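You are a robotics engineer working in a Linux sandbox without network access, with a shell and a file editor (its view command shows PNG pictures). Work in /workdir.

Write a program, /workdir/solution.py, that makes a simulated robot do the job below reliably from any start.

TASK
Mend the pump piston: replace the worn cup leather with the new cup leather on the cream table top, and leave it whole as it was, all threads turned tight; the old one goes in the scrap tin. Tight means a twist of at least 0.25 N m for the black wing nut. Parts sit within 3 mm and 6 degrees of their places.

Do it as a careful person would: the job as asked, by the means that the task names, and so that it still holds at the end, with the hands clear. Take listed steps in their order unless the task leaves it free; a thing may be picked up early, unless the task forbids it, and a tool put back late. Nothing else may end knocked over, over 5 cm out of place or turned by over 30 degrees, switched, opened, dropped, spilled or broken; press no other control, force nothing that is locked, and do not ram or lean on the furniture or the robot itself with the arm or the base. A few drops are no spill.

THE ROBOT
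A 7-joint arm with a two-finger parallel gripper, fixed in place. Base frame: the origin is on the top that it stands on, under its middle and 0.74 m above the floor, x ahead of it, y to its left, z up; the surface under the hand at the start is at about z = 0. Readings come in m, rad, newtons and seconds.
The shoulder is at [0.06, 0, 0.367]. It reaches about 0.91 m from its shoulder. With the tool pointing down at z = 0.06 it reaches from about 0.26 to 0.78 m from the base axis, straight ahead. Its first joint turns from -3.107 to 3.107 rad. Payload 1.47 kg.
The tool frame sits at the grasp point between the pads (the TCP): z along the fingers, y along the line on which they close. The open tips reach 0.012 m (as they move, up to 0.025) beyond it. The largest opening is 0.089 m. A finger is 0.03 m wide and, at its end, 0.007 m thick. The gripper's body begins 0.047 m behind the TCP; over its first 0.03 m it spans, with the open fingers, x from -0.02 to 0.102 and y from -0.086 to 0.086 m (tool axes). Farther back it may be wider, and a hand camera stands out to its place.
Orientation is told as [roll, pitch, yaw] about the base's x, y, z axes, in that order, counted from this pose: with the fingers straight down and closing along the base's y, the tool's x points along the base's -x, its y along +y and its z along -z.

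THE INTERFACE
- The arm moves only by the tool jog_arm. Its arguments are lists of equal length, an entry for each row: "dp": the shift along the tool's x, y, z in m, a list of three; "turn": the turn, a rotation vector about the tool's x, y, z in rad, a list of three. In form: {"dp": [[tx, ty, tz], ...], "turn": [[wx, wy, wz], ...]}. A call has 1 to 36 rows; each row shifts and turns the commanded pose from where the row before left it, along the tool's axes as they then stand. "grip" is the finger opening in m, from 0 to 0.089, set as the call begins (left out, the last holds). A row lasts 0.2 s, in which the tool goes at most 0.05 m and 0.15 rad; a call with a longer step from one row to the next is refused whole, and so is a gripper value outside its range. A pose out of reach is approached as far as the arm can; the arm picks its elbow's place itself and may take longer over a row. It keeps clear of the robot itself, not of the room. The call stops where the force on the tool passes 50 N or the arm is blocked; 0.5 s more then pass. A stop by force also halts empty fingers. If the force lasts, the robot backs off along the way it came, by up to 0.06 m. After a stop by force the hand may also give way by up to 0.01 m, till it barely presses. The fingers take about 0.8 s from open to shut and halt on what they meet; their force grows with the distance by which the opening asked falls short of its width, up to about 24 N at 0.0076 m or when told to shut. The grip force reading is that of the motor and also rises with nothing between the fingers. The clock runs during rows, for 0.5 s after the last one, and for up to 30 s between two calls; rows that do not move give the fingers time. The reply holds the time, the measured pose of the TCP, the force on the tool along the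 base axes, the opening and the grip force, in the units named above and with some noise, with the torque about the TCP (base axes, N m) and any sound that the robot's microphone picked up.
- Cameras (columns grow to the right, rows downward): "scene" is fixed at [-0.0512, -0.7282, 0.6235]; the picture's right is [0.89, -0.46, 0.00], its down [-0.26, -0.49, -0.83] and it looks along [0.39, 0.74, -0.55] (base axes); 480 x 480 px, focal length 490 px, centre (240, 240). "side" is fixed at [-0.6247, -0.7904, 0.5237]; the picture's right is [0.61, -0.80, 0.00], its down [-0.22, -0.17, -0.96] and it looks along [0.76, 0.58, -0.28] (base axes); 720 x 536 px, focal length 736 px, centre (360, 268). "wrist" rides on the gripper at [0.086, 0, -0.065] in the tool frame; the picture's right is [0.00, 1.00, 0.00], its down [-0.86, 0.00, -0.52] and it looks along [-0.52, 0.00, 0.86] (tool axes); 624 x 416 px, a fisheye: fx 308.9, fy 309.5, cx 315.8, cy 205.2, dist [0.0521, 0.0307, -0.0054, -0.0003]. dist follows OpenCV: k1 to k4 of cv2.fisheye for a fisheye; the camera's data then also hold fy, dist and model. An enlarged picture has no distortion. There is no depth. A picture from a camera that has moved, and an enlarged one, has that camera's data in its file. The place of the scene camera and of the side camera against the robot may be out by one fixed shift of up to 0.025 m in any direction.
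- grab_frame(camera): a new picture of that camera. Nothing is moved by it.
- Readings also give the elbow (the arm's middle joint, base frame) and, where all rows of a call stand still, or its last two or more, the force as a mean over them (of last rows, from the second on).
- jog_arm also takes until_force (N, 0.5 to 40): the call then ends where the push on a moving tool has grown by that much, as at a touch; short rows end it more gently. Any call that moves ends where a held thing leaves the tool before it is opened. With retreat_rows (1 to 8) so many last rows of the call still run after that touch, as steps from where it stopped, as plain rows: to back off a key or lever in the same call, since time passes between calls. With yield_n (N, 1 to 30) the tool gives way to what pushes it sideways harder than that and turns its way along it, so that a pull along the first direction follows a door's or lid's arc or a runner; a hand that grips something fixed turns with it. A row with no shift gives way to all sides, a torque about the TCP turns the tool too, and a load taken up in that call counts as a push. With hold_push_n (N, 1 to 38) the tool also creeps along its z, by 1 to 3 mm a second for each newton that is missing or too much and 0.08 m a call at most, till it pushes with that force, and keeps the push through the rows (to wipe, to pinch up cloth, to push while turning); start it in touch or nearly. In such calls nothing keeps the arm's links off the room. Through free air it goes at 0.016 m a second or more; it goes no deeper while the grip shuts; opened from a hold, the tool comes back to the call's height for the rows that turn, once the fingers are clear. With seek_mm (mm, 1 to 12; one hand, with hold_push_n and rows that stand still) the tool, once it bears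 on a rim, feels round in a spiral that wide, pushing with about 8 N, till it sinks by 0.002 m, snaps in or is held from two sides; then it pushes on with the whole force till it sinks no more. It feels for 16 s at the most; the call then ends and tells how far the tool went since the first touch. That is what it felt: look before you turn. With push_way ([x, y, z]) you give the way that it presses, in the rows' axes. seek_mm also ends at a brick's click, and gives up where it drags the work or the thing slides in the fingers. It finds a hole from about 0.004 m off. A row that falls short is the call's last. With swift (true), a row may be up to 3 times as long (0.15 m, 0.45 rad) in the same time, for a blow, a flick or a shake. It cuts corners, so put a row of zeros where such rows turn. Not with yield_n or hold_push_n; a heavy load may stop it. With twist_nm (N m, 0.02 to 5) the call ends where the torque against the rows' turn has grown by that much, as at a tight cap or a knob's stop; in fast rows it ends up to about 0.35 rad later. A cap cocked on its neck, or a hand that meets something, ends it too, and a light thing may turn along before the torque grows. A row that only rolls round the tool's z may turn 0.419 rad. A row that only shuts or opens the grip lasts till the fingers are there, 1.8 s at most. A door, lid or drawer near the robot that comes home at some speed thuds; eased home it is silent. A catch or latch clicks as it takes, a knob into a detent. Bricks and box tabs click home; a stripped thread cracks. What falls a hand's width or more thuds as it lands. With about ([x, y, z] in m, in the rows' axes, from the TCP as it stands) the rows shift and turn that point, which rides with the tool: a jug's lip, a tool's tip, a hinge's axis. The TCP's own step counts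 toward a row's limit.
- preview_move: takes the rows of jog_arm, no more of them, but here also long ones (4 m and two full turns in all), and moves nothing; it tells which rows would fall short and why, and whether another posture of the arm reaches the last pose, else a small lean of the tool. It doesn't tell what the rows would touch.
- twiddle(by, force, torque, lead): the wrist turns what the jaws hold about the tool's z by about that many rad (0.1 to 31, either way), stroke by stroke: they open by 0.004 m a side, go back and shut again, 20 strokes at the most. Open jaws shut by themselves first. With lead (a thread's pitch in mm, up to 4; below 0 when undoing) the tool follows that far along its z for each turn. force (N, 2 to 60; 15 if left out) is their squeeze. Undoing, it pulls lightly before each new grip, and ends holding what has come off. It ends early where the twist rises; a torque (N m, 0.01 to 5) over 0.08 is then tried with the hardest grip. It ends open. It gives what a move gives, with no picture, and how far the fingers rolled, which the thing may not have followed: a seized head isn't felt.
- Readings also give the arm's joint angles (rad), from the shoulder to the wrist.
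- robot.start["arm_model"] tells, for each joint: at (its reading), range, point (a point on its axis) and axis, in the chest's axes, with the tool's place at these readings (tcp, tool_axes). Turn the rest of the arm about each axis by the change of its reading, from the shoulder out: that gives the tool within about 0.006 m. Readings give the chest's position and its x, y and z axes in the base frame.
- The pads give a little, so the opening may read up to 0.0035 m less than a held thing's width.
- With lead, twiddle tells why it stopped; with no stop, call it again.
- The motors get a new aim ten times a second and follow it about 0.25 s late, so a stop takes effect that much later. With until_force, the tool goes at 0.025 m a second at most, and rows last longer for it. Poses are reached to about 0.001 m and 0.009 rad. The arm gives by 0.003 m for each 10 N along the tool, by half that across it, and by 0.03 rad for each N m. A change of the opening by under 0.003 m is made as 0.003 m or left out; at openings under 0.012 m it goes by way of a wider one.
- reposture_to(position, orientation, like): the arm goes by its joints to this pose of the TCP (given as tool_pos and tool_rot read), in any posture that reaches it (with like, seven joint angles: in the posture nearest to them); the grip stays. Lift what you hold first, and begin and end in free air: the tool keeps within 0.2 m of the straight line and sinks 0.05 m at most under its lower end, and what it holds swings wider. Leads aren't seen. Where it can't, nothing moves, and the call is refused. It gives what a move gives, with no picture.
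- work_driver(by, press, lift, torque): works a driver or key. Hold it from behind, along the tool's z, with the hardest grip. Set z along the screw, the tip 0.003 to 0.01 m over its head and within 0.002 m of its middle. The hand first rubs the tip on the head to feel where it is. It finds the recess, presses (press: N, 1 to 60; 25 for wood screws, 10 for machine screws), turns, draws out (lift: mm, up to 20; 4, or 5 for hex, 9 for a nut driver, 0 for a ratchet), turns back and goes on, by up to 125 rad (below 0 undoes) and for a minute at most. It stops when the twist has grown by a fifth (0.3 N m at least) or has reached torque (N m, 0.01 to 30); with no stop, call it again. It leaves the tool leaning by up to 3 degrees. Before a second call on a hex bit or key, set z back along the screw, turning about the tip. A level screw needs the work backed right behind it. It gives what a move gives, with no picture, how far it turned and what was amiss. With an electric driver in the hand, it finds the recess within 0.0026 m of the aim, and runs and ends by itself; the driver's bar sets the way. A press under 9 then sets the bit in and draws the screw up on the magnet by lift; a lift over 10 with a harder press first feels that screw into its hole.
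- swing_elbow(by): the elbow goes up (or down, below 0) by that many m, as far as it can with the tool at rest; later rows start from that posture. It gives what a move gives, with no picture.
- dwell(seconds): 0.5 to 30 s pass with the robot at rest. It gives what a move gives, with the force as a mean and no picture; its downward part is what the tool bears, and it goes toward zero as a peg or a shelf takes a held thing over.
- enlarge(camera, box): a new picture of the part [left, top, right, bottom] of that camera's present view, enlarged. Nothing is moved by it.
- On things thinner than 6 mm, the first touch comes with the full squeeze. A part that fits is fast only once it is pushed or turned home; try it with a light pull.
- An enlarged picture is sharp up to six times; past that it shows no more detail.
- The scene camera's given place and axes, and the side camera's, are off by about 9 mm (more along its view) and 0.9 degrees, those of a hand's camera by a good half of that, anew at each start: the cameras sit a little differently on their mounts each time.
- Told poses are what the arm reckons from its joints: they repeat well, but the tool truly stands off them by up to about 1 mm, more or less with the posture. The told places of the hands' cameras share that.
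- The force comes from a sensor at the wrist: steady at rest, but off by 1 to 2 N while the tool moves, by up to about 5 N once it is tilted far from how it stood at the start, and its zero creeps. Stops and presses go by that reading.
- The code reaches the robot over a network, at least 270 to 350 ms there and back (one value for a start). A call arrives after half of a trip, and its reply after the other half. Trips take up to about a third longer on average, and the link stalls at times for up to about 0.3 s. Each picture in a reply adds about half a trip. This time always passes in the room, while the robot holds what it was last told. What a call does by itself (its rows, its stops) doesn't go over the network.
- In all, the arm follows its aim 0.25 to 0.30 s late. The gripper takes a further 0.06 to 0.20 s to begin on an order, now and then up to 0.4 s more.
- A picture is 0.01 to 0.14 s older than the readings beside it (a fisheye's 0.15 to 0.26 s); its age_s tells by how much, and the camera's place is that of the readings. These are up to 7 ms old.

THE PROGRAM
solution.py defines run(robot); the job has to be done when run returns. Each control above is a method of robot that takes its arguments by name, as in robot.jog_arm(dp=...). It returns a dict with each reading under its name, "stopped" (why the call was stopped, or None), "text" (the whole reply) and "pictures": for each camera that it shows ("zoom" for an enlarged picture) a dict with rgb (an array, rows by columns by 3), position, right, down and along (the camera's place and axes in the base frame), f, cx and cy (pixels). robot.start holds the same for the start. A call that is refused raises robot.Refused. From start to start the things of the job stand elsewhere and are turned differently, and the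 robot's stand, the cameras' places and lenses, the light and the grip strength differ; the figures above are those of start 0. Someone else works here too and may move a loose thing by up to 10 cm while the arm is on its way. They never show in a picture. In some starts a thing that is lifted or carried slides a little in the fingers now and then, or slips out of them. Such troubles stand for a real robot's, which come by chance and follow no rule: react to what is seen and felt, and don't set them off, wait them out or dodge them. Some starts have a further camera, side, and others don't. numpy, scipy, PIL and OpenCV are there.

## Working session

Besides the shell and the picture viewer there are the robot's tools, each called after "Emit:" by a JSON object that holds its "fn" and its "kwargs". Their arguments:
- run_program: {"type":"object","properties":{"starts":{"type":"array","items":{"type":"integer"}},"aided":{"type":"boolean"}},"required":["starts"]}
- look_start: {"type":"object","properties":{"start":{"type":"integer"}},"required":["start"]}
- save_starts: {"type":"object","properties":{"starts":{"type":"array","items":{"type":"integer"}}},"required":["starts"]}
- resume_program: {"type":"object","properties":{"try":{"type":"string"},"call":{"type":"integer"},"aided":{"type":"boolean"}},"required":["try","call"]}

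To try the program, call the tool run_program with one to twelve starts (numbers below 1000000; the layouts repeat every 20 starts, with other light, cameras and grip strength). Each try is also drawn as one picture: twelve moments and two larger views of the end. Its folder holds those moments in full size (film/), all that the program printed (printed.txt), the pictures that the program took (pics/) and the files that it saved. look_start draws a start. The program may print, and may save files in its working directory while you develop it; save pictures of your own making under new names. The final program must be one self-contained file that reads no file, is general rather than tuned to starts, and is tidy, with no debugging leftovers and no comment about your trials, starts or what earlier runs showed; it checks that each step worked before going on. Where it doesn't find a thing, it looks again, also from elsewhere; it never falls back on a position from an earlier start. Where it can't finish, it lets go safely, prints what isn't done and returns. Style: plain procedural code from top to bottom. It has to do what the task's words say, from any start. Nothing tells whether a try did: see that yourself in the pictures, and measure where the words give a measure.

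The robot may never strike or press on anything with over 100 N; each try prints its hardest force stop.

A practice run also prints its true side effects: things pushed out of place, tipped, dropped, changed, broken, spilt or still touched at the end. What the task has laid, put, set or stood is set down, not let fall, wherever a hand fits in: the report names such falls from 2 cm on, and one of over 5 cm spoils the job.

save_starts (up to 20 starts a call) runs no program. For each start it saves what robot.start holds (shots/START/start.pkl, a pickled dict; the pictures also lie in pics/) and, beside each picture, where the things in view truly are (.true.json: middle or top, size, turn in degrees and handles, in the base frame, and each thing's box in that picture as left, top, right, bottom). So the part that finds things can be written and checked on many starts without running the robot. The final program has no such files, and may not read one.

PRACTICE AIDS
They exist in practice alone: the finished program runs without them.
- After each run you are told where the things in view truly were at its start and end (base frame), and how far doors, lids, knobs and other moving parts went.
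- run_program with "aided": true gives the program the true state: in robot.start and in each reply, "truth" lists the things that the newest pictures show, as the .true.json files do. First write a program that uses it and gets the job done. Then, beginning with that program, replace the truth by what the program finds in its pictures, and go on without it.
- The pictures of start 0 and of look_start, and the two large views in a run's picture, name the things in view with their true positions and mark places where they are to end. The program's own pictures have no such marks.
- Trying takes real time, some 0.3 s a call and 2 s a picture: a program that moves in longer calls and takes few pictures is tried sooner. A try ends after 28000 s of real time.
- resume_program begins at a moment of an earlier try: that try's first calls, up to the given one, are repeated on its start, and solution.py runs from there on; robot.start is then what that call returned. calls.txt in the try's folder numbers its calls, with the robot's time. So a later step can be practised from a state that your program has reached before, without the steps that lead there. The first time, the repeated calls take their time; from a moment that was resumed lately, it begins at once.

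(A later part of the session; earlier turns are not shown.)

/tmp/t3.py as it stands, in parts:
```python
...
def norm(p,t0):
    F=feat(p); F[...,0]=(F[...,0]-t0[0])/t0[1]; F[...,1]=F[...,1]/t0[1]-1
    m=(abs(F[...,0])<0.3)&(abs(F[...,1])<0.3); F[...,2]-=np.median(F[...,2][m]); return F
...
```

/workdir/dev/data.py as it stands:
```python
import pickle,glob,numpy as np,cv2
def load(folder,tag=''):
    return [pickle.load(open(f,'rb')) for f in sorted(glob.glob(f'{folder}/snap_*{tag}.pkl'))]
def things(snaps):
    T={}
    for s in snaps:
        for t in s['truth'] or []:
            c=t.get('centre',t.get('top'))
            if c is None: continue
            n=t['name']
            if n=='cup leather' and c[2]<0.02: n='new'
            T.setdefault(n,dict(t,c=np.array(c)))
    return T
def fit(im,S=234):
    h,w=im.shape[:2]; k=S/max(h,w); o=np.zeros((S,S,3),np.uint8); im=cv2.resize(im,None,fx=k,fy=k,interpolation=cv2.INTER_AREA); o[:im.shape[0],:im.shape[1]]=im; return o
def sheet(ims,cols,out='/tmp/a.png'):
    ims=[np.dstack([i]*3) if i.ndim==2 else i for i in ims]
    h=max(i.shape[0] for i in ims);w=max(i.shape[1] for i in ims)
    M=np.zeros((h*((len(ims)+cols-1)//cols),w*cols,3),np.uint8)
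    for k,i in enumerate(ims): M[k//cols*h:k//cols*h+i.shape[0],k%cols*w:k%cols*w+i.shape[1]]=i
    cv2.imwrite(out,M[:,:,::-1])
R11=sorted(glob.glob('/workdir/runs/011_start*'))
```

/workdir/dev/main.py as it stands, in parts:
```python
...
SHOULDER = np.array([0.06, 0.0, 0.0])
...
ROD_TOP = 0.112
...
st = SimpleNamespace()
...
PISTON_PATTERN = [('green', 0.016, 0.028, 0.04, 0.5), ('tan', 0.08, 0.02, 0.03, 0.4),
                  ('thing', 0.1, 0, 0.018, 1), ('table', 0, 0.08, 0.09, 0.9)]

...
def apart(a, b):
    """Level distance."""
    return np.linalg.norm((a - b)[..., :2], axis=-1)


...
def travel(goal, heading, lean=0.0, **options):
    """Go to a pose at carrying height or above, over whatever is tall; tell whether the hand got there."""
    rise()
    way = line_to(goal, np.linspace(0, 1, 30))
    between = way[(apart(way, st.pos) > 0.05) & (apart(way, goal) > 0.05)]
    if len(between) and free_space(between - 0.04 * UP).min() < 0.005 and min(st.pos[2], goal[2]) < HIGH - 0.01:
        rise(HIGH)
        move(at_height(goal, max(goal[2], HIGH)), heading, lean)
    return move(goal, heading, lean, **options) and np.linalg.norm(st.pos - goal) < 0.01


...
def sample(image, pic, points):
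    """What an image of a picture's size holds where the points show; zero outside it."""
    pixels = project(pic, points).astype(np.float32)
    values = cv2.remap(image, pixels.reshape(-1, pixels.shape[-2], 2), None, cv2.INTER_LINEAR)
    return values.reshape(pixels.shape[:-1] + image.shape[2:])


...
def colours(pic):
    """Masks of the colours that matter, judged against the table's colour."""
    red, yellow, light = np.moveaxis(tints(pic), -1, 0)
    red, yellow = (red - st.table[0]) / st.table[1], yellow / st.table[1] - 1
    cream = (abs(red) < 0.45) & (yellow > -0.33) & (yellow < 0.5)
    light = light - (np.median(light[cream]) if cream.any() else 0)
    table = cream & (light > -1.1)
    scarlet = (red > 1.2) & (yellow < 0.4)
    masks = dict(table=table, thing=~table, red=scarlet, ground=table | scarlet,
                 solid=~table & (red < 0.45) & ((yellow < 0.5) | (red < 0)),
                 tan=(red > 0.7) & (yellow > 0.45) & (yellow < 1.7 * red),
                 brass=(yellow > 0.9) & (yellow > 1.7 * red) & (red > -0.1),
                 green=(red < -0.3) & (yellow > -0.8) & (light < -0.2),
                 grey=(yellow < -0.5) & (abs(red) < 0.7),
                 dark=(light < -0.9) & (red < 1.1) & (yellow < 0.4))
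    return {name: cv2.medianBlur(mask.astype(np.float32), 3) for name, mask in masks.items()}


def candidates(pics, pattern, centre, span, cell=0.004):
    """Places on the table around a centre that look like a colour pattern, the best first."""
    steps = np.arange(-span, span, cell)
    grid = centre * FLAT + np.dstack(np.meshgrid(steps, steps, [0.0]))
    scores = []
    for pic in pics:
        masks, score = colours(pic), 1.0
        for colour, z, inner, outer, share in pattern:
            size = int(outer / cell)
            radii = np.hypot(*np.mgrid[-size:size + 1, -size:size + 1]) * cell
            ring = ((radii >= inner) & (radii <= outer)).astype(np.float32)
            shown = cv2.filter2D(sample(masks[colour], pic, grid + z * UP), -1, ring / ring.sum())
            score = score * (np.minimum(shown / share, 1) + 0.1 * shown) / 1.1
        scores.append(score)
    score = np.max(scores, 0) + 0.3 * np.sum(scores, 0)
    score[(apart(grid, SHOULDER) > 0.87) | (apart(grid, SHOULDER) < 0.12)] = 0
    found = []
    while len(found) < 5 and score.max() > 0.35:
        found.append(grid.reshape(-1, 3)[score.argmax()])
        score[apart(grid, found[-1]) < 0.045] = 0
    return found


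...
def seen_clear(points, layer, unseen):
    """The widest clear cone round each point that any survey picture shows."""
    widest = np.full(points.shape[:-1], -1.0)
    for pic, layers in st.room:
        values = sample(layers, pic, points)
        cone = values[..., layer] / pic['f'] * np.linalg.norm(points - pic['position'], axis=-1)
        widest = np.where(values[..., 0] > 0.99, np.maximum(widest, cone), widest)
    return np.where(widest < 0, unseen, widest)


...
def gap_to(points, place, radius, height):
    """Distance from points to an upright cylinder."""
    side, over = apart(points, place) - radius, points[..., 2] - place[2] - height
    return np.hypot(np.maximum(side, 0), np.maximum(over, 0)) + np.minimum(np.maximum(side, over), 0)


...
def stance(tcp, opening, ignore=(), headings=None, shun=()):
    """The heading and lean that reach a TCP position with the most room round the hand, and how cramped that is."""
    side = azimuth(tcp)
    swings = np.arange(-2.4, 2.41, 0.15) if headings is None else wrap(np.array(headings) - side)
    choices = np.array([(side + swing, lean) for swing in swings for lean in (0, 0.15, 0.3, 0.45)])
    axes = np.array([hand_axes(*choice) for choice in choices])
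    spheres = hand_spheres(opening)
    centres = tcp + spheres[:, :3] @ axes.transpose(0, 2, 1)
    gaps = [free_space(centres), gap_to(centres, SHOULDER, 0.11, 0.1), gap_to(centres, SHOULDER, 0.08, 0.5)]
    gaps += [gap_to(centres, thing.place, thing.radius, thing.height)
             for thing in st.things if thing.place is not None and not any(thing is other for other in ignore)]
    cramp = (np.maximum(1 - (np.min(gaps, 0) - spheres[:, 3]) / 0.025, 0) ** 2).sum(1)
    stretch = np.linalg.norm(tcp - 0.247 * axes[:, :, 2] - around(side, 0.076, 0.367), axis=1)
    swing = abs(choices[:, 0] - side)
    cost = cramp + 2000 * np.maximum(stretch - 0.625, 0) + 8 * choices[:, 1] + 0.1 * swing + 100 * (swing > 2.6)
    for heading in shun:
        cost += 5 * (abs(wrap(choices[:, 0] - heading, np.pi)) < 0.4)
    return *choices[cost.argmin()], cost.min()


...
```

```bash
    taken = start_thread(last - offset)
    st.hand, nut.place = None, at_height(st.rod, THREAD_START)
    for _ in range(20):
        if taken:
            nut.place = nut.place - HALF_PITCH * UP
        reach_for_nut(first)
        st.idle, st.idle_twist = upward_force(), st.reply['ft_torque'][2]
        if not taken:
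            set_grip(0.0)
            taken = start_thread(last)
        elif not jog([REST] + stroke(-np.pi, 9 if nut.place[2] > nut.seat + 0.003 else 18), grip=0.0, twist_nm=0.3):
            break
        if abs(st.opening - nut.held) > 0.004:
            return False
    else:
        raise Unfinished('the wing nut did not run down its thread')
    firm = 0
    for _ in range(30):
        jog([[0, 0, 0, 0, 0, 0.04 if firm == 0 else 0.015]])
        firm = firm + 1 if twist() > TIGHT else 0
        if firm == 2:
            let_go(nut)
            return True
    return False


def fit_on_rod():
    item = st.hand
    if item is st.nut:
        return screw_on()
    if not slide_onto_rod(item.seat, azimuth(st.rod) - np.pi / 2):
        return False
    let_go(item)
    return True


# ---------------------------------------------------------------- the job

def seated(item):
    return on_rod(item) and abs(item.place[2] - item.seat) < 0.003


def off_rod(item):
    return not on_rod(item)


def in_tin(item):
    locate(st.tin)
    return (abs((item.place - st.tin.place) @ rotation(st.tin.yaw * UP))[:2] < [0.04, 0.03]).all()


def bring(item, put, arrived):
    """Take a part from wherever it is and put it somewhere, until a look shows that it has arrived."""
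    shun, done = [], False
    for _ in range(9):
        locate(item)
        if done and arrived(item):
            return
        taken = unscrew() if item is st.nut and on_rod(item) else pick_up(item, shun)
        if taken:
            shun.clear()
            rise()
        done = holding() and put()
        if holding():
            rise()
            park()
        elif not done:
            let_go(item)
    raise Unfinished(f'the {item.name} could not be put in its place')


def stop_safely():
    """Stand down whatever is held and take the hand away."""
    try:
        if holding():
            rise()
            park()
    except (Unfinished, st.robot.Refused):
        feel_to(at_height(st.pos, 0.02))
    set_grip(0.072)
    rise(HIGH)


def run(robot):
    st.robot, st.hand, st.mount, st.bad_spots = robot, None, np.zeros(6), []
    note(robot.start)
    eye, axes = camera(robot.start['pictures']['wrist'], st.mount)
    st.camera_shift, st.camera_axes = (eye - st.pos) @ st.axes, st.axes.T @ axes
    make_things()
    steps = [(item, park, off_rod, 'taken off') for item in (st.nut, st.keeper, st.upper, st.spacer)]
    steps += [(st.worn, put_in_tin, in_tin, 'put in the scrap tin')]
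    steps += [(item, fit_on_rod, seated, 'fitted') for item in (st.new, st.spacer, st.upper, st.keeper)]
    steps += [(st.nut, fit_on_rod, seated, 'screwed on tight')]
    try:
        take_working_posture()
        find_everything()
        while steps:
            bring(*steps[0][:3])
            steps.pop(0)
        rise(HIGH)
        print('The piston is mended.')
    except (Unfinished, robot.Refused) as reason:
        stop_safely()
        print(f'Stopped: {reason}. Not done:', '; '.join(f'{step[0].name} {step[3]}' for step in steps))
E
cat > dev/logger.py <<'E'


# ================= development logging =================
import pickle as _pk, traceback as _tb, time as _tm
_L = []
_N = [0]
def _log(*a):
    with open('log.txt', 'a') as f: f.write(' '.join(str(x) for x in a) + '\n')
def _r(x, k=4):
    if isinstance(x, SimpleNamespace): return x.name
    if isinstance(x, (float, np.floating)): return round(float(x), k)
    if isinstance(x, np.ndarray): return np.round(x, k).tolist() if x.size < 10 else '...'
    if isinstance(x, (list, tuple)): return [_r(v, k) for v in x] if len(x) < 8 else '...'
    if isinstance(x, dict): return 'pic'
    if callable(x): return getattr(x, '__name__', 'f')
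    return x
class _Robot:
    def __init__(s, r): s._r = r; s.start = r.start; s.Refused = r.Refused
    def __getattr__(s, n):
        def call(**kw):
            _N[0] += 1
            r = getattr(s._r, n)(**kw)
            if r.get('pictures'):
                for p in r['pictures'].values(): p['_n'] = _N[0]; p['_truth'] = r.get('truth'); p['_hand'] = st.hand.name if st.hand else None
            else:
                snd = [l for l in r['text'].split('\n') if 'sound' in l or 'heard' in l]
                _log('      #%d' % _N[0], r.get('time'), len(kw.get('dp', [])), {k: _r(v, 3) for k, v in kw.items() if k not in ('dp', 'turn', 'push_way', 'like', 'position', 'orientation')} or '', r['tool_pos'], r['tool_rot'], 'F', r.get('mean force', r['force']), 'M', r['ft_torque'][2], 'w', r['gripper_width'], 'q', np.round(r['joint angles'], 1).tolist(), ('STOP ' + r['stopped'][:110]) if r['stopped'] else '', *snd)
            return r
        return call
_D = [0]
def _trace(name):
    f = globals()[name]
    def g(*a, **k):
        _log('  ' * _D[0] + '>' + name, _r(list(a)))
        _D[0] += 1
        try: out = f(*a, **k)
        finally: _D[0] -= 1
        _log('  ' * _D[0] + '<' + name, _r(out), ('foot %s lean %.3f' % (_r(st.grip_foot), level_lean())) if name in ('check_grip', 'take_hold') and st.hand else '')
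        return out
    g.__name__ = name
    globals()[name] = g
for _n in _TRACED:
    if _n in globals(): _trace(_n)
_fit = fit
def fit(pic, shape, guess, spans, axis=UP, angles=(0.0,)):
    t = _tm.process_time()
    out = _fit(pic, shape, guess, spans, axis, angles)
    tr = [x for x in pic.get('_truth') or [] if 'leaflet' not in x['name']]
    c = lambda x: np.array(x.get('centre', x.get('top')))
    near = sorted(tr, key=lambda x: np.linalg.norm(c(x) - out[0] - 0.008 * UP))[:1]
    _log('  ' * _D[0] + 'FIT #%d' % pic['_n'], _r(out[0]), 'ang %.3f score %.2f' % out[1:], '%.1fs' % (_tm.process_time() - t), *[(x['name'], c(x).tolist(), x.get('yaw'), x.get('tilt')) for x in near])
    _L.append(dict(pic={k: v for k, v in pic.items() if k != 'rgb'}, shape=shape, guess=guess, spans=spans, axis=axis, angles=angles, out=out, mount=st.mount.copy(), pos=st.pos, axes=st.axes, opening=st.opening))
    cv2.imwrite('p_%03d.png' % pic['_n'], pic['rgb'][:, :, ::-1])
    return out
_picture = picture
def picture():
    pic = _picture()
    _L.append(dict(pic={k: v for k, v in pic.items() if k != 'rgb'}, mount=st.mount.copy(), pos=st.pos, axes=st.axes))
    cv2.imwrite('p_%03d.png' % pic['_n'], pic['rgb'][:, :, ::-1])
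    return pic
_run = run
def run(robot):
    try: _run(_Robot(robot))
    except Exception: print(_tb.format_exc()[-900:])
    _pk.dump(dict(fits=_L, table=getattr(st, 'table', None), rod=getattr(st, 'rod', None), mount=st.mount), open('fits.pkl', 'wb'))
    print('t', st.reply['time'])
E
cat > dev/build.sh <<'E'
#!/bin/bash
cd /workdir
{ cat dev/main.py; echo; echo "_TRACED = '''bring locate look_at pick_up check_grip take_hold set_down park put_in_tin slide_onto_rod unscrew screw_on start_thread measure_piston sightings candidates free_spot stop_safely flip turn_over'''.split()"; cat dev/logger.py; } > solution.py
python3 -m py_compile solution.py && wc -l dev/main.py
E
chmod +x dev/build.sh && dev/build.sh
cat > /tmp/t5.py <<'E'
import sys,time; sys.path.insert(0,'/workdir/dev')
from data import *; import main as m; from main import *
from data import fit as thumb
np.set_printoptions(precision=3,suppress=True,linewidth=200)
ims=[]
for f in R11:
    al=load(f); pics=[s['pic'] for s in al[:4]]; T=things(al)
    st.mount=np.zeros(6); make_things(); st.bad_spots=[]; t=time.time()
    learn_table_colour(pics); map_room(pics)
    c=T['valve cage']['c']; cs=candidates(pics,PISTON_PATTERN,SHOULDER,0.86); st.rod=c*FLAT
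    for item in (st.nut, st.keeper, st.upper, st.spacer, st.worn): item.place = st.rod + item.seat * UP
    tin=sightings(st.tin,pics,SHOULDER,0.86); new=sightings(st.new,pics,SHOULDER,0.86)
    print(f[-2:],'piston',[round(apart(x,c)*1000) for x in cs],'tin',[round(apart(x,T['scrap tin']['c'])*1000) for x in tin],'new',[round(apart(x,T['new']['c'])*1000) for x in new],'%.1fs'%(time.time()-t),end=' ')
    st.tin.place=tin[0]; st.new.place=new[0]
    xs=np.arange(0.9,-0.2,-0.0025); ys=np.arange(0.8,-0.8,-0.0025); G=np.dstack(np.meshgrid(xs,ys,[0.],indexing='ij'))
    bg=np.zeros(G.shape,np.float32); best=np.full(G.shape[:2],9.)
    for p,l in st.room:
        d=np.where(sample(l,p,G)[...,0]>0.99,apart(G,p['position']),9); k=d<best; bg[k]=sample(p['rgb'],p,G)[k]; best=np.minimum(best,d)
    im=np.clip(bg*1.5,0,255).astype(np.uint8); im[free_space(G+0.14*UP)<0.005]//=np.array([1,3,1],np.uint8)
    px=lambda p:(int((0.8-p[1])/0.0025),int((0.9-p[0])/0.0025))
    def hand(tcp,h,l,col):
        for s in hand_spheres(0.072): cv2.circle(im,px(tcp+hand_axes(h,l)@s[:3]),int(s[3]/0.0025),col,1)
    for item in (st.nut, st.keeper, st.upper, st.spacer):
        item.place=free_spot(item); cv2.circle(im,px(item.place),10,(0,0,255),2); print('%.1f'%stance(item.place+0.03*UP,0.072,[item])[2],end=' ')
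    st.worn.place=st.tin.place
    h,l,cost=stance(grip_pose(st.new,0,0),0.072,[st.new]); hand(grip_pose(st.new,h,l),h,l,(0,255,255)); print('| new %.2f %.2f %.1f'%(h-azimuth(st.new.place),l,cost),end=' ')
    h,l,cost=stance(st.tin.place+0.044*UP,0.072,[st.tin,st.worn],np.radians(T['scrap tin']['yaw'])+np.pi/2+np.array([0,-0.4,0.4,np.pi,np.pi-0.4,np.pi+0.4])); hand(st.tin.place+0.044*UP,h,l,(0,255,0)); print('tin %.2f %.2f %.1f'%(h-azimuth(st.tin.place),l,cost))
    ims.append(im)
sheet(ims,3)
E
python3 /tmp/t5.py
```

```text
922 dev/main.py
41 piston [4, 680, 660, 657, 707] tin [12, 47, 597, 57, 56] new [5, 818, 813, 858, 983] 0.9s 0.0 0.4 0.2 0.0 | new 0.30 0.30 3.4 tin -0.57 0.00 0.1
43 piston [634, 598, 8, 648, 684] tin [8, 38, 45, 43, 53] new [3, 793, 761, 558, 762] 0.7s 0.0 0.0 0.0 0.0 | new -0.60 0.00 0.2 tin 0.19 0.00 0.0
44 piston [646, 12, 702, 623, 70] tin [1, 46, 46, 46, 46] new [5, 758, 769, 577, 642] 0.8s 0.1 0.0 0.0 0.0 | new -2.10 0.15 2.4 tin -1.09 0.00 0.1
45 piston [4] tin [15, 31, 57, 44, 909] new [3, 884, 962, 462, 488] 0.8s 0.1 0.0 0.0 0.0 | new -0.00 0.00 0.0 tin -0.81 0.30 2.5
46 piston [6, 640, 633] tin [1, 446, 506, 957, 425] new [8, 734, 643, 646, 782] 0.7s 0.0 0.0 0.0 0.0 | new 1.50 0.00 0.2 tin 2.25 0.00 2.6
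48 piston [3] tin [16, 526, 509, 522, 556] new [3, 1113] 0.8s 0.0 0.0 0.0 0.1 | new -0.00 0.00 0.0 tin 2.39 0.00 0.4
49 piston [9] tin [11, 36, 55, 40, 47] new [10, 1009, 995, 1057, 869] 0.9s 0.0 0.0 0.0 0.0 | new -0.60 0.00 0.1 tin -0.75 0.15 1.3
50 piston [18] tin [4, 49, 42, 45, 46] new [7, 668, 1202, 816, 1038] 0.8s 0.0 0.0 0.0 0.0 | new -2.25 0.00 0.2 tin -0.30 0.00 0.0
52 piston [4, 76] tin [11, 34, 48, 58, 52] new [5, 816, 1328, 773, 694] 0.8s 0.0 0.0 0.0 0.0 | new 2.25 0.00 2.0 tin -1.08 0.00 0.1
54 piston [2, 47, 44] tin [5, 449, 40, 51, 43] new [9, 1386, 1186, 1423, 1328] 0.8s 0.0 0.1 0.0 0.0 | new -0.00 0.45 3.6 tin 0.33 0.00 0.0
57 piston [6, 606, 60] tin [9, 41, 51, 54, 535] new [7, 803, 546, 733, 851] 0.8s 0.0 0.0 0.0 0.0 | new -0.00 0.15 7.0 tin -0.08 0.00 0.0
59 piston [6] tin [6, 477, 40, 51, 45] new [6, 1134, 1266, 1143, 1058] 0.8s 0.0 0.1 0.0 0.0 | new -0.00 0.00 0.0 tin 0.01 0.00 0.6
```

View /tmp/a.png

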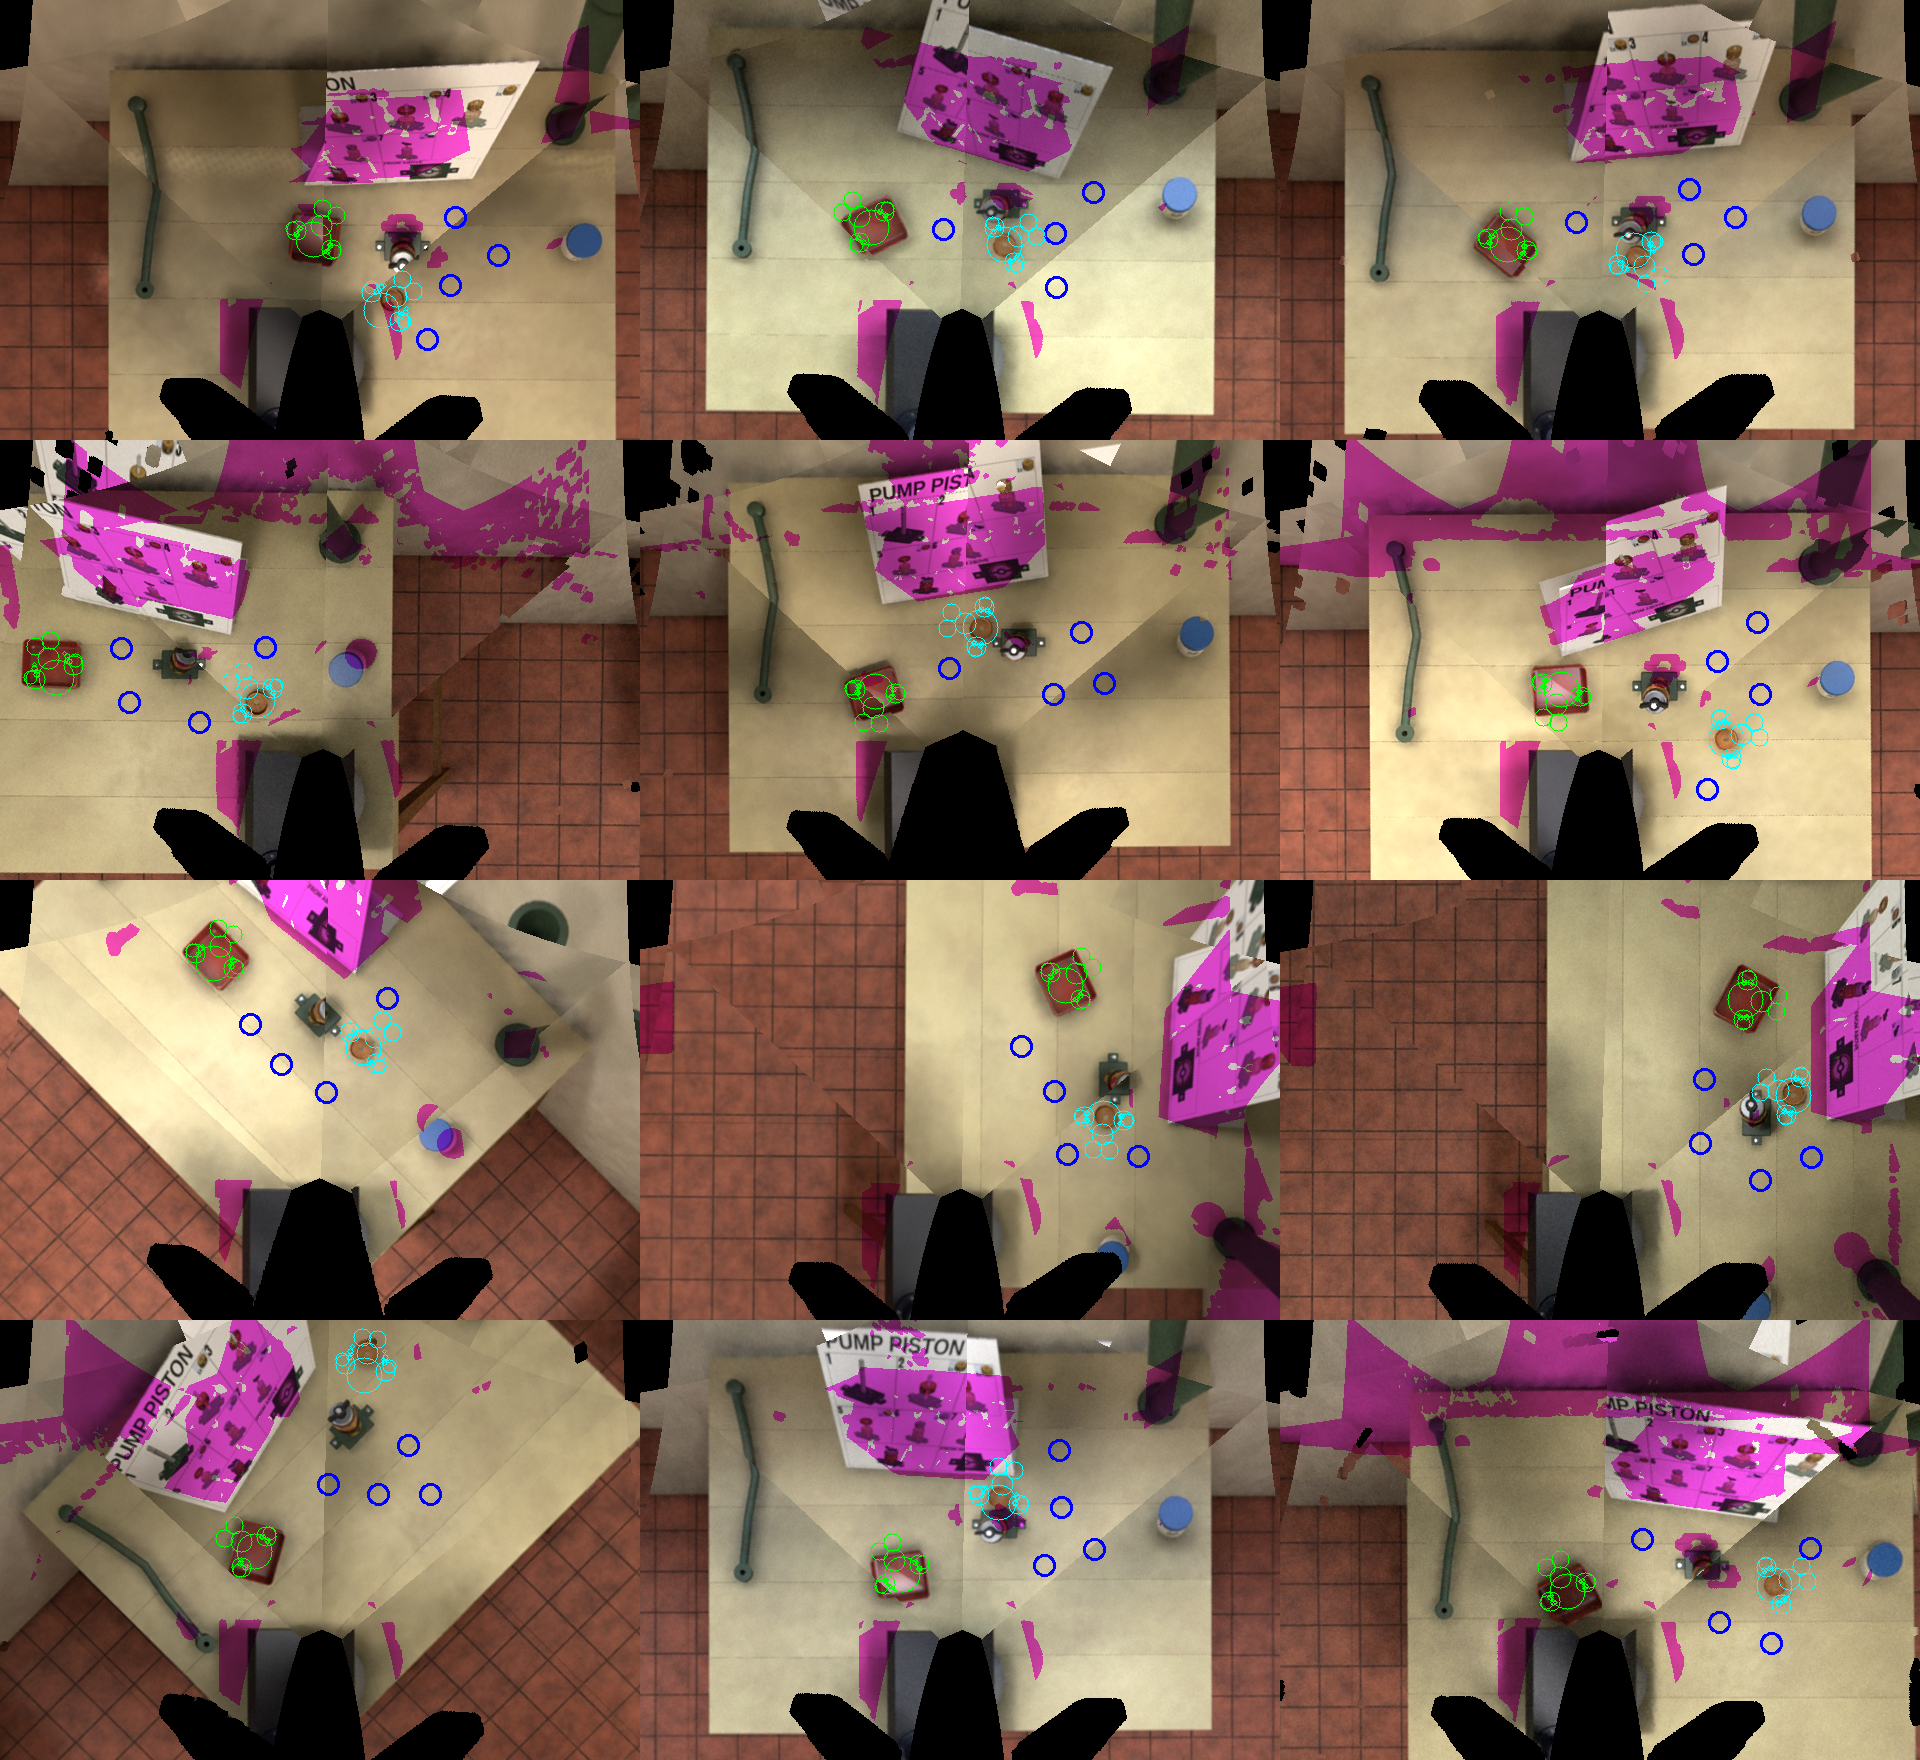

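```bash
cd /workdir && python3 - <<'E'
s=open('dev/main.py').read()
def rep(a,b):
    global s
    assert s.count(a)==1,(a,s.count(a)); s=s.replace(a,b)
rep("('thing', 0.1, 0, 0.018, 1), ('table', 0, 0.08, 0.09, 0.9)]","('grey', 0.1, 0, 0.02, 0.8), ('table', 0, 0.08, 0.09, 0.9)]")
rep("tan=(red > 0.7) & (yellow > 0.45) & (yellow < 1.7 * red)","tan=(red > 0.6) & (yellow > 0.5 * red) & (yellow < 1.7 * red)")
rep("""    widest = np.full(points.shape[:-1], -1.0)
    for pic, layers in st.room:
        values = sample(layers, pic, points)
        cone = values[..., layer] / pic['f'] * np.linalg.norm(points - pic['position'], axis=-1)
        widest = np.where(values[..., 0] > 0.99, np.maximum(widest, cone), widest)
    return np.where(widest < 0, unseen, widest)
""","""    widest, views = 0.0, 0
    for pic, layers in st.room:
        values = sample(layers, pic, points)
        shown = values[..., 0] > 0.99
        cone = values[..., layer] / pic['f'] * np.linalg.norm(points - pic['position'], axis=-1)
        widest, views = np.maximum(widest, cone * shown), views + shown
    return np.where(views < 2, np.maximum(widest, unseen), widest)
""")
rep("""    between = way[(apart(way, st.pos) > 0.05) & (apart(way, goal) > 0.05)]
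""","""    between = way[(apart(way, st.pos) > 0.05) & (apart(way, goal) > 0.05) & (apart(way, st.rod) > 0.15)]
""")
rep("""gap_to(centres, SHOULDER, 0.11, 0.1), gap_to(centres, SHOULDER, 0.08, 0.5)]""","""gap_to(centres, SHOULDER, 0.12, 0.1), gap_to(centres, SHOULDER, 0.08, 0.5),
            gap_to(centres, st.rod, 0.012, ROD_TOP), gap_to(centres, st.rod, 0.036, 0.04)]""")
rep("stretch - 0.625","stretch - 0.632")
rep("score[apart(grid, found[-1]) < 0.045] = 0","score[apart(grid, found[-1]) < 0.02 + 1.2 * pattern[0][3]] = 0")
rep("score = score * (np.minimum(shown / share, 1) + 0.1 * shown) / 1.1","score = score * (np.minimum(shown / share, 1) + 0.1 * shown) / 1.1")
open('dev/main.py','w').write(s)
E
dev/build.sh; python3 /tmp/t5.py
```

```text
924 dev/main.py
41 piston [4] tin [12, 597, 579, 543, 627] new [5, 831] 0.9s 0.0 0.3 0.2 0.0 | new -0.00 0.00 0.6 tin -0.17 0.00 0.0
43 piston [8] tin [8, 476, 559, 901, 883] new [3, 801, 787] 0.9s 0.0 0.0 0.0 0.0 | new -0.30 0.00 0.0 tin 0.19 0.00 0.0
44 piston [12] tin [1, 466, 549, 906, 440] new [6] 0.8s 0.1 0.0 0.0 0.0 | new -2.25 0.00 1.4 tin -1.09 0.00 0.1
45 piston [4] tin [15, 909, 536, 547, 556] new [1, 462, 490, 511, 474] 0.9s 0.1 0.0 0.0 0.0 | new -0.00 0.00 0.0 tin -0.81 0.15 1.4
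46 piston [6] tin [1, 446, 506, 957, 950] new [8, 738] 0.7s 0.0 0.0 0.0 0.0 | new 1.20 0.00 0.1 tin -0.09 0.00 0.7
48 piston [3] tin [16, 526, 524, 820, 629] new [3] 0.9s 0.0 0.0 0.0 0.1 | new -0.00 0.00 0.0 tin 0.05 0.00 0.0
49 piston [9] tin [11, 889, 457, 465, 495] new [10, 1009, 1085, 1006, 841] 0.9s 0.0 0.0 0.0 0.0 | new 0.15 0.00 0.0 tin -0.75 0.00 0.1
50 piston [15] tin [4, 442, 848, 430, 486] new [7, 673, 713, 644, 732] 1.0s 0.0 0.0 0.0 0.0 | new -2.25 0.00 0.2 tin -0.30 0.00 0.0
52 piston [4] tin [11, 544, 885, 527, 585] new [5, 773, 750, 811, 1328] 1.0s 0.0 0.0 0.0 0.0 | new 2.25 0.00 2.0 tin -1.08 0.00 0.1
54 piston [4] tin [5, 449, 759, 691, 392] new [9, 1386, 1189, 1257, 1435] 1.0s 0.0 0.1 0.0 0.0 | new -0.00 0.30 2.4 tin 0.33 0.00 0.0
57 piston [4] tin [9, 535, 876, 517, 603] new [7, 811] 0.9s 0.0 0.0 0.0 0.0 | new -2.25 0.00 3.8 tin -0.08 0.00 0.0
59 piston [6] tin [6, 477, 537, 987, 958] new [6, 1146, 1266, 1143] 0.7s 0.0 0.0 0.0 0.0 | new -0.00 0.00 0.0 tin 0.01 0.00 0.6
```

Emit:
{"fn": "run_program", "kwargs": {"starts": [60,77,74], "aided": true}}

```text
start 60: the program ran to its end; ended at 715 s after 342 calls; force stops 0; side effects: none; picture: runs/012_start60/film.png
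truly, at the start (base frame, m): valve cage middle [0.34, -0.25, 0.028], turned -90.0 degrees; cup leather middle [0.221, -0.172, 0.008], turned 17.0 degrees; brass spacer middle [0.34, -0.25, 0.057], turned -90.0 degrees; cup leather middle [0.34, -0.25, 0.077], turned -90.0 degrees; iron keeper middle [0.34, -0.25, 0.086], turned -90.0 degrees; black wing nut middle [0.34, -0.25, 0.108], turned -90.0 degrees; worn cup leather middle [0.34, -0.25, 0.048], turned -90.0 degrees; scrap tin top [0.242, 0.02, 0.004], turned -86.0 degrees
truly, at the end (base frame, m): valve cage middle [0.34, -0.25, 0.028], turned -91.0 degrees; cup leather middle [0.34, -0.25, 0.047], turned -71.0 degrees; brass spacer middle [0.34, -0.251, 0.057], turned -89.0 degrees; cup leather middle [0.34, -0.251, 0.077], turned -6.0 degrees; iron keeper middle [0.34, -0.25, 0.086], turned -88.0 degrees; black wing nut middle [0.34, -0.25, 0.108], turned 16.0 degrees; worn cup leather middle [0.245, 0.02, 0.012], turned 45.0 degrees; scrap tin top [0.242, 0.02, 0.004], turned -86.0 degrees; pump piston leaflet middle [0.555, -0.252, 0.133], turned -97.0 degrees; scrap tin middle [0.242, 0.02, 0.018], turned -86.0 degrees
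The piston is mended.
t 714.4

start 77: the program ran to its end; ended at 709 s after 332 calls; force stops 1, the hardest at 50 N; side effects: none; picture: runs/012_start77/film.png
truly, at the start (base frame, m): valve cage middle [0.39, -0.1, 0.028], turned -90.0 degrees; cup leather middle [0.457, -0.101, 0.008], turned -149.0 degrees; brass spacer middle [0.39, -0.1, 0.057], turned -90.0 degrees; cup leather middle [0.39, -0.1, 0.077], turned -90.0 degrees; iron keeper middle [0.39, -0.1, 0.086], turned -90.0 degrees; black wing nut middle [0.39, -0.1, 0.108], turned -90.0 degrees; worn cup leather middle [0.39, -0.1, 0.048], turned -90.0 degrees; scrap tin top [0.269, 0.151, 0.004], turned -82.0 degrees; tallow pot middle [0.39, -0.53, 0.031], turned -90.0 degrees
truly, at the end (base frame, m): valve cage middle [0.39, -0.1, 0.028], turned -90.0 degrees; cup leather middle [0.39, -0.1, 0.048], turned 127.0 degrees; brass spacer middle [0.391, -0.1, 0.057], turned -122.0 degrees; cup leather middle [0.39, -0.1, 0.078], turned -126.0 degrees; iron keeper middle [0.39, -0.101, 0.086], turned -92.0 degrees; black wing nut middle [0.351, -0.173, 0.011], turned 24.0 degrees; worn cup leather middle [0.271, 0.151, 0.012], turned 43.0 degrees; scrap tin top [0.269, 0.151, 0.004], turned -82.0 degrees; tallow pot middle [0.39, -0.53, 0.031], turned -90.0 degrees
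Stopped: the wing nut was not found. Not done: wing nut screwed on tight
t 708.4

start 74: the program ran to its end; ended at 714 s after 350 calls; force stops 0; side effects: none; picture: runs/012_start74/film.png
truly, at the start (base frame, m): valve cage middle [0.629, -0.078, 0.028], turned -45.0 degrees; cup leather middle [0.812, -0.117, 0.008], turned -83.0 degrees; brass spacer middle [0.629, -0.078, 0.057], turned -45.0 degrees; cup leather middle [0.629, -0.078, 0.077], turned -45.0 degrees; iron keeper middle [0.629, -0.078, 0.086], turned -45.0 degrees; black wing nut middle [0.629, -0.078, 0.108], turned -45.0 degrees; worn cup leather middle [0.629, -0.078, 0.048], turned -45.0 degrees; scrap tin top [0.325, 0.162, 0.004], turned -16.0 degrees; pump piston leaflet middle [0.647, 0.21, 0.133], turned -32.0 degrees; scrap tin middle [0.325, 0.162, 0.018], turned -16.0 degrees
truly, at the end (base frame, m): valve cage middle [0.629, -0.078, 0.028], turned -45.0 degrees; cup leather middle [0.63, -0.078, 0.048], turned -174.0 degrees; brass spacer middle [0.63, -0.077, 0.057], turned -47.0 degrees; cup leather middle [0.63, -0.078, 0.078], turned -44.0 degrees; iron keeper middle [0.63, -0.077, 0.086], turned -47.0 degrees; black wing nut middle [0.641, -0.166, 0.011], turned -144.0 degrees; worn cup leather middle [0.325, 0.163, 0.012], turned 106.0 degrees; scrap tin top [0.325, 0.162, 0.004], turned -16.0 degrees; pump piston leaflet middle [0.647, 0.21, 0.133], turned -32.0 degrees
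Stopped: the wing nut was not found. Not done: wing nut screwed on tight
t 713.7
```

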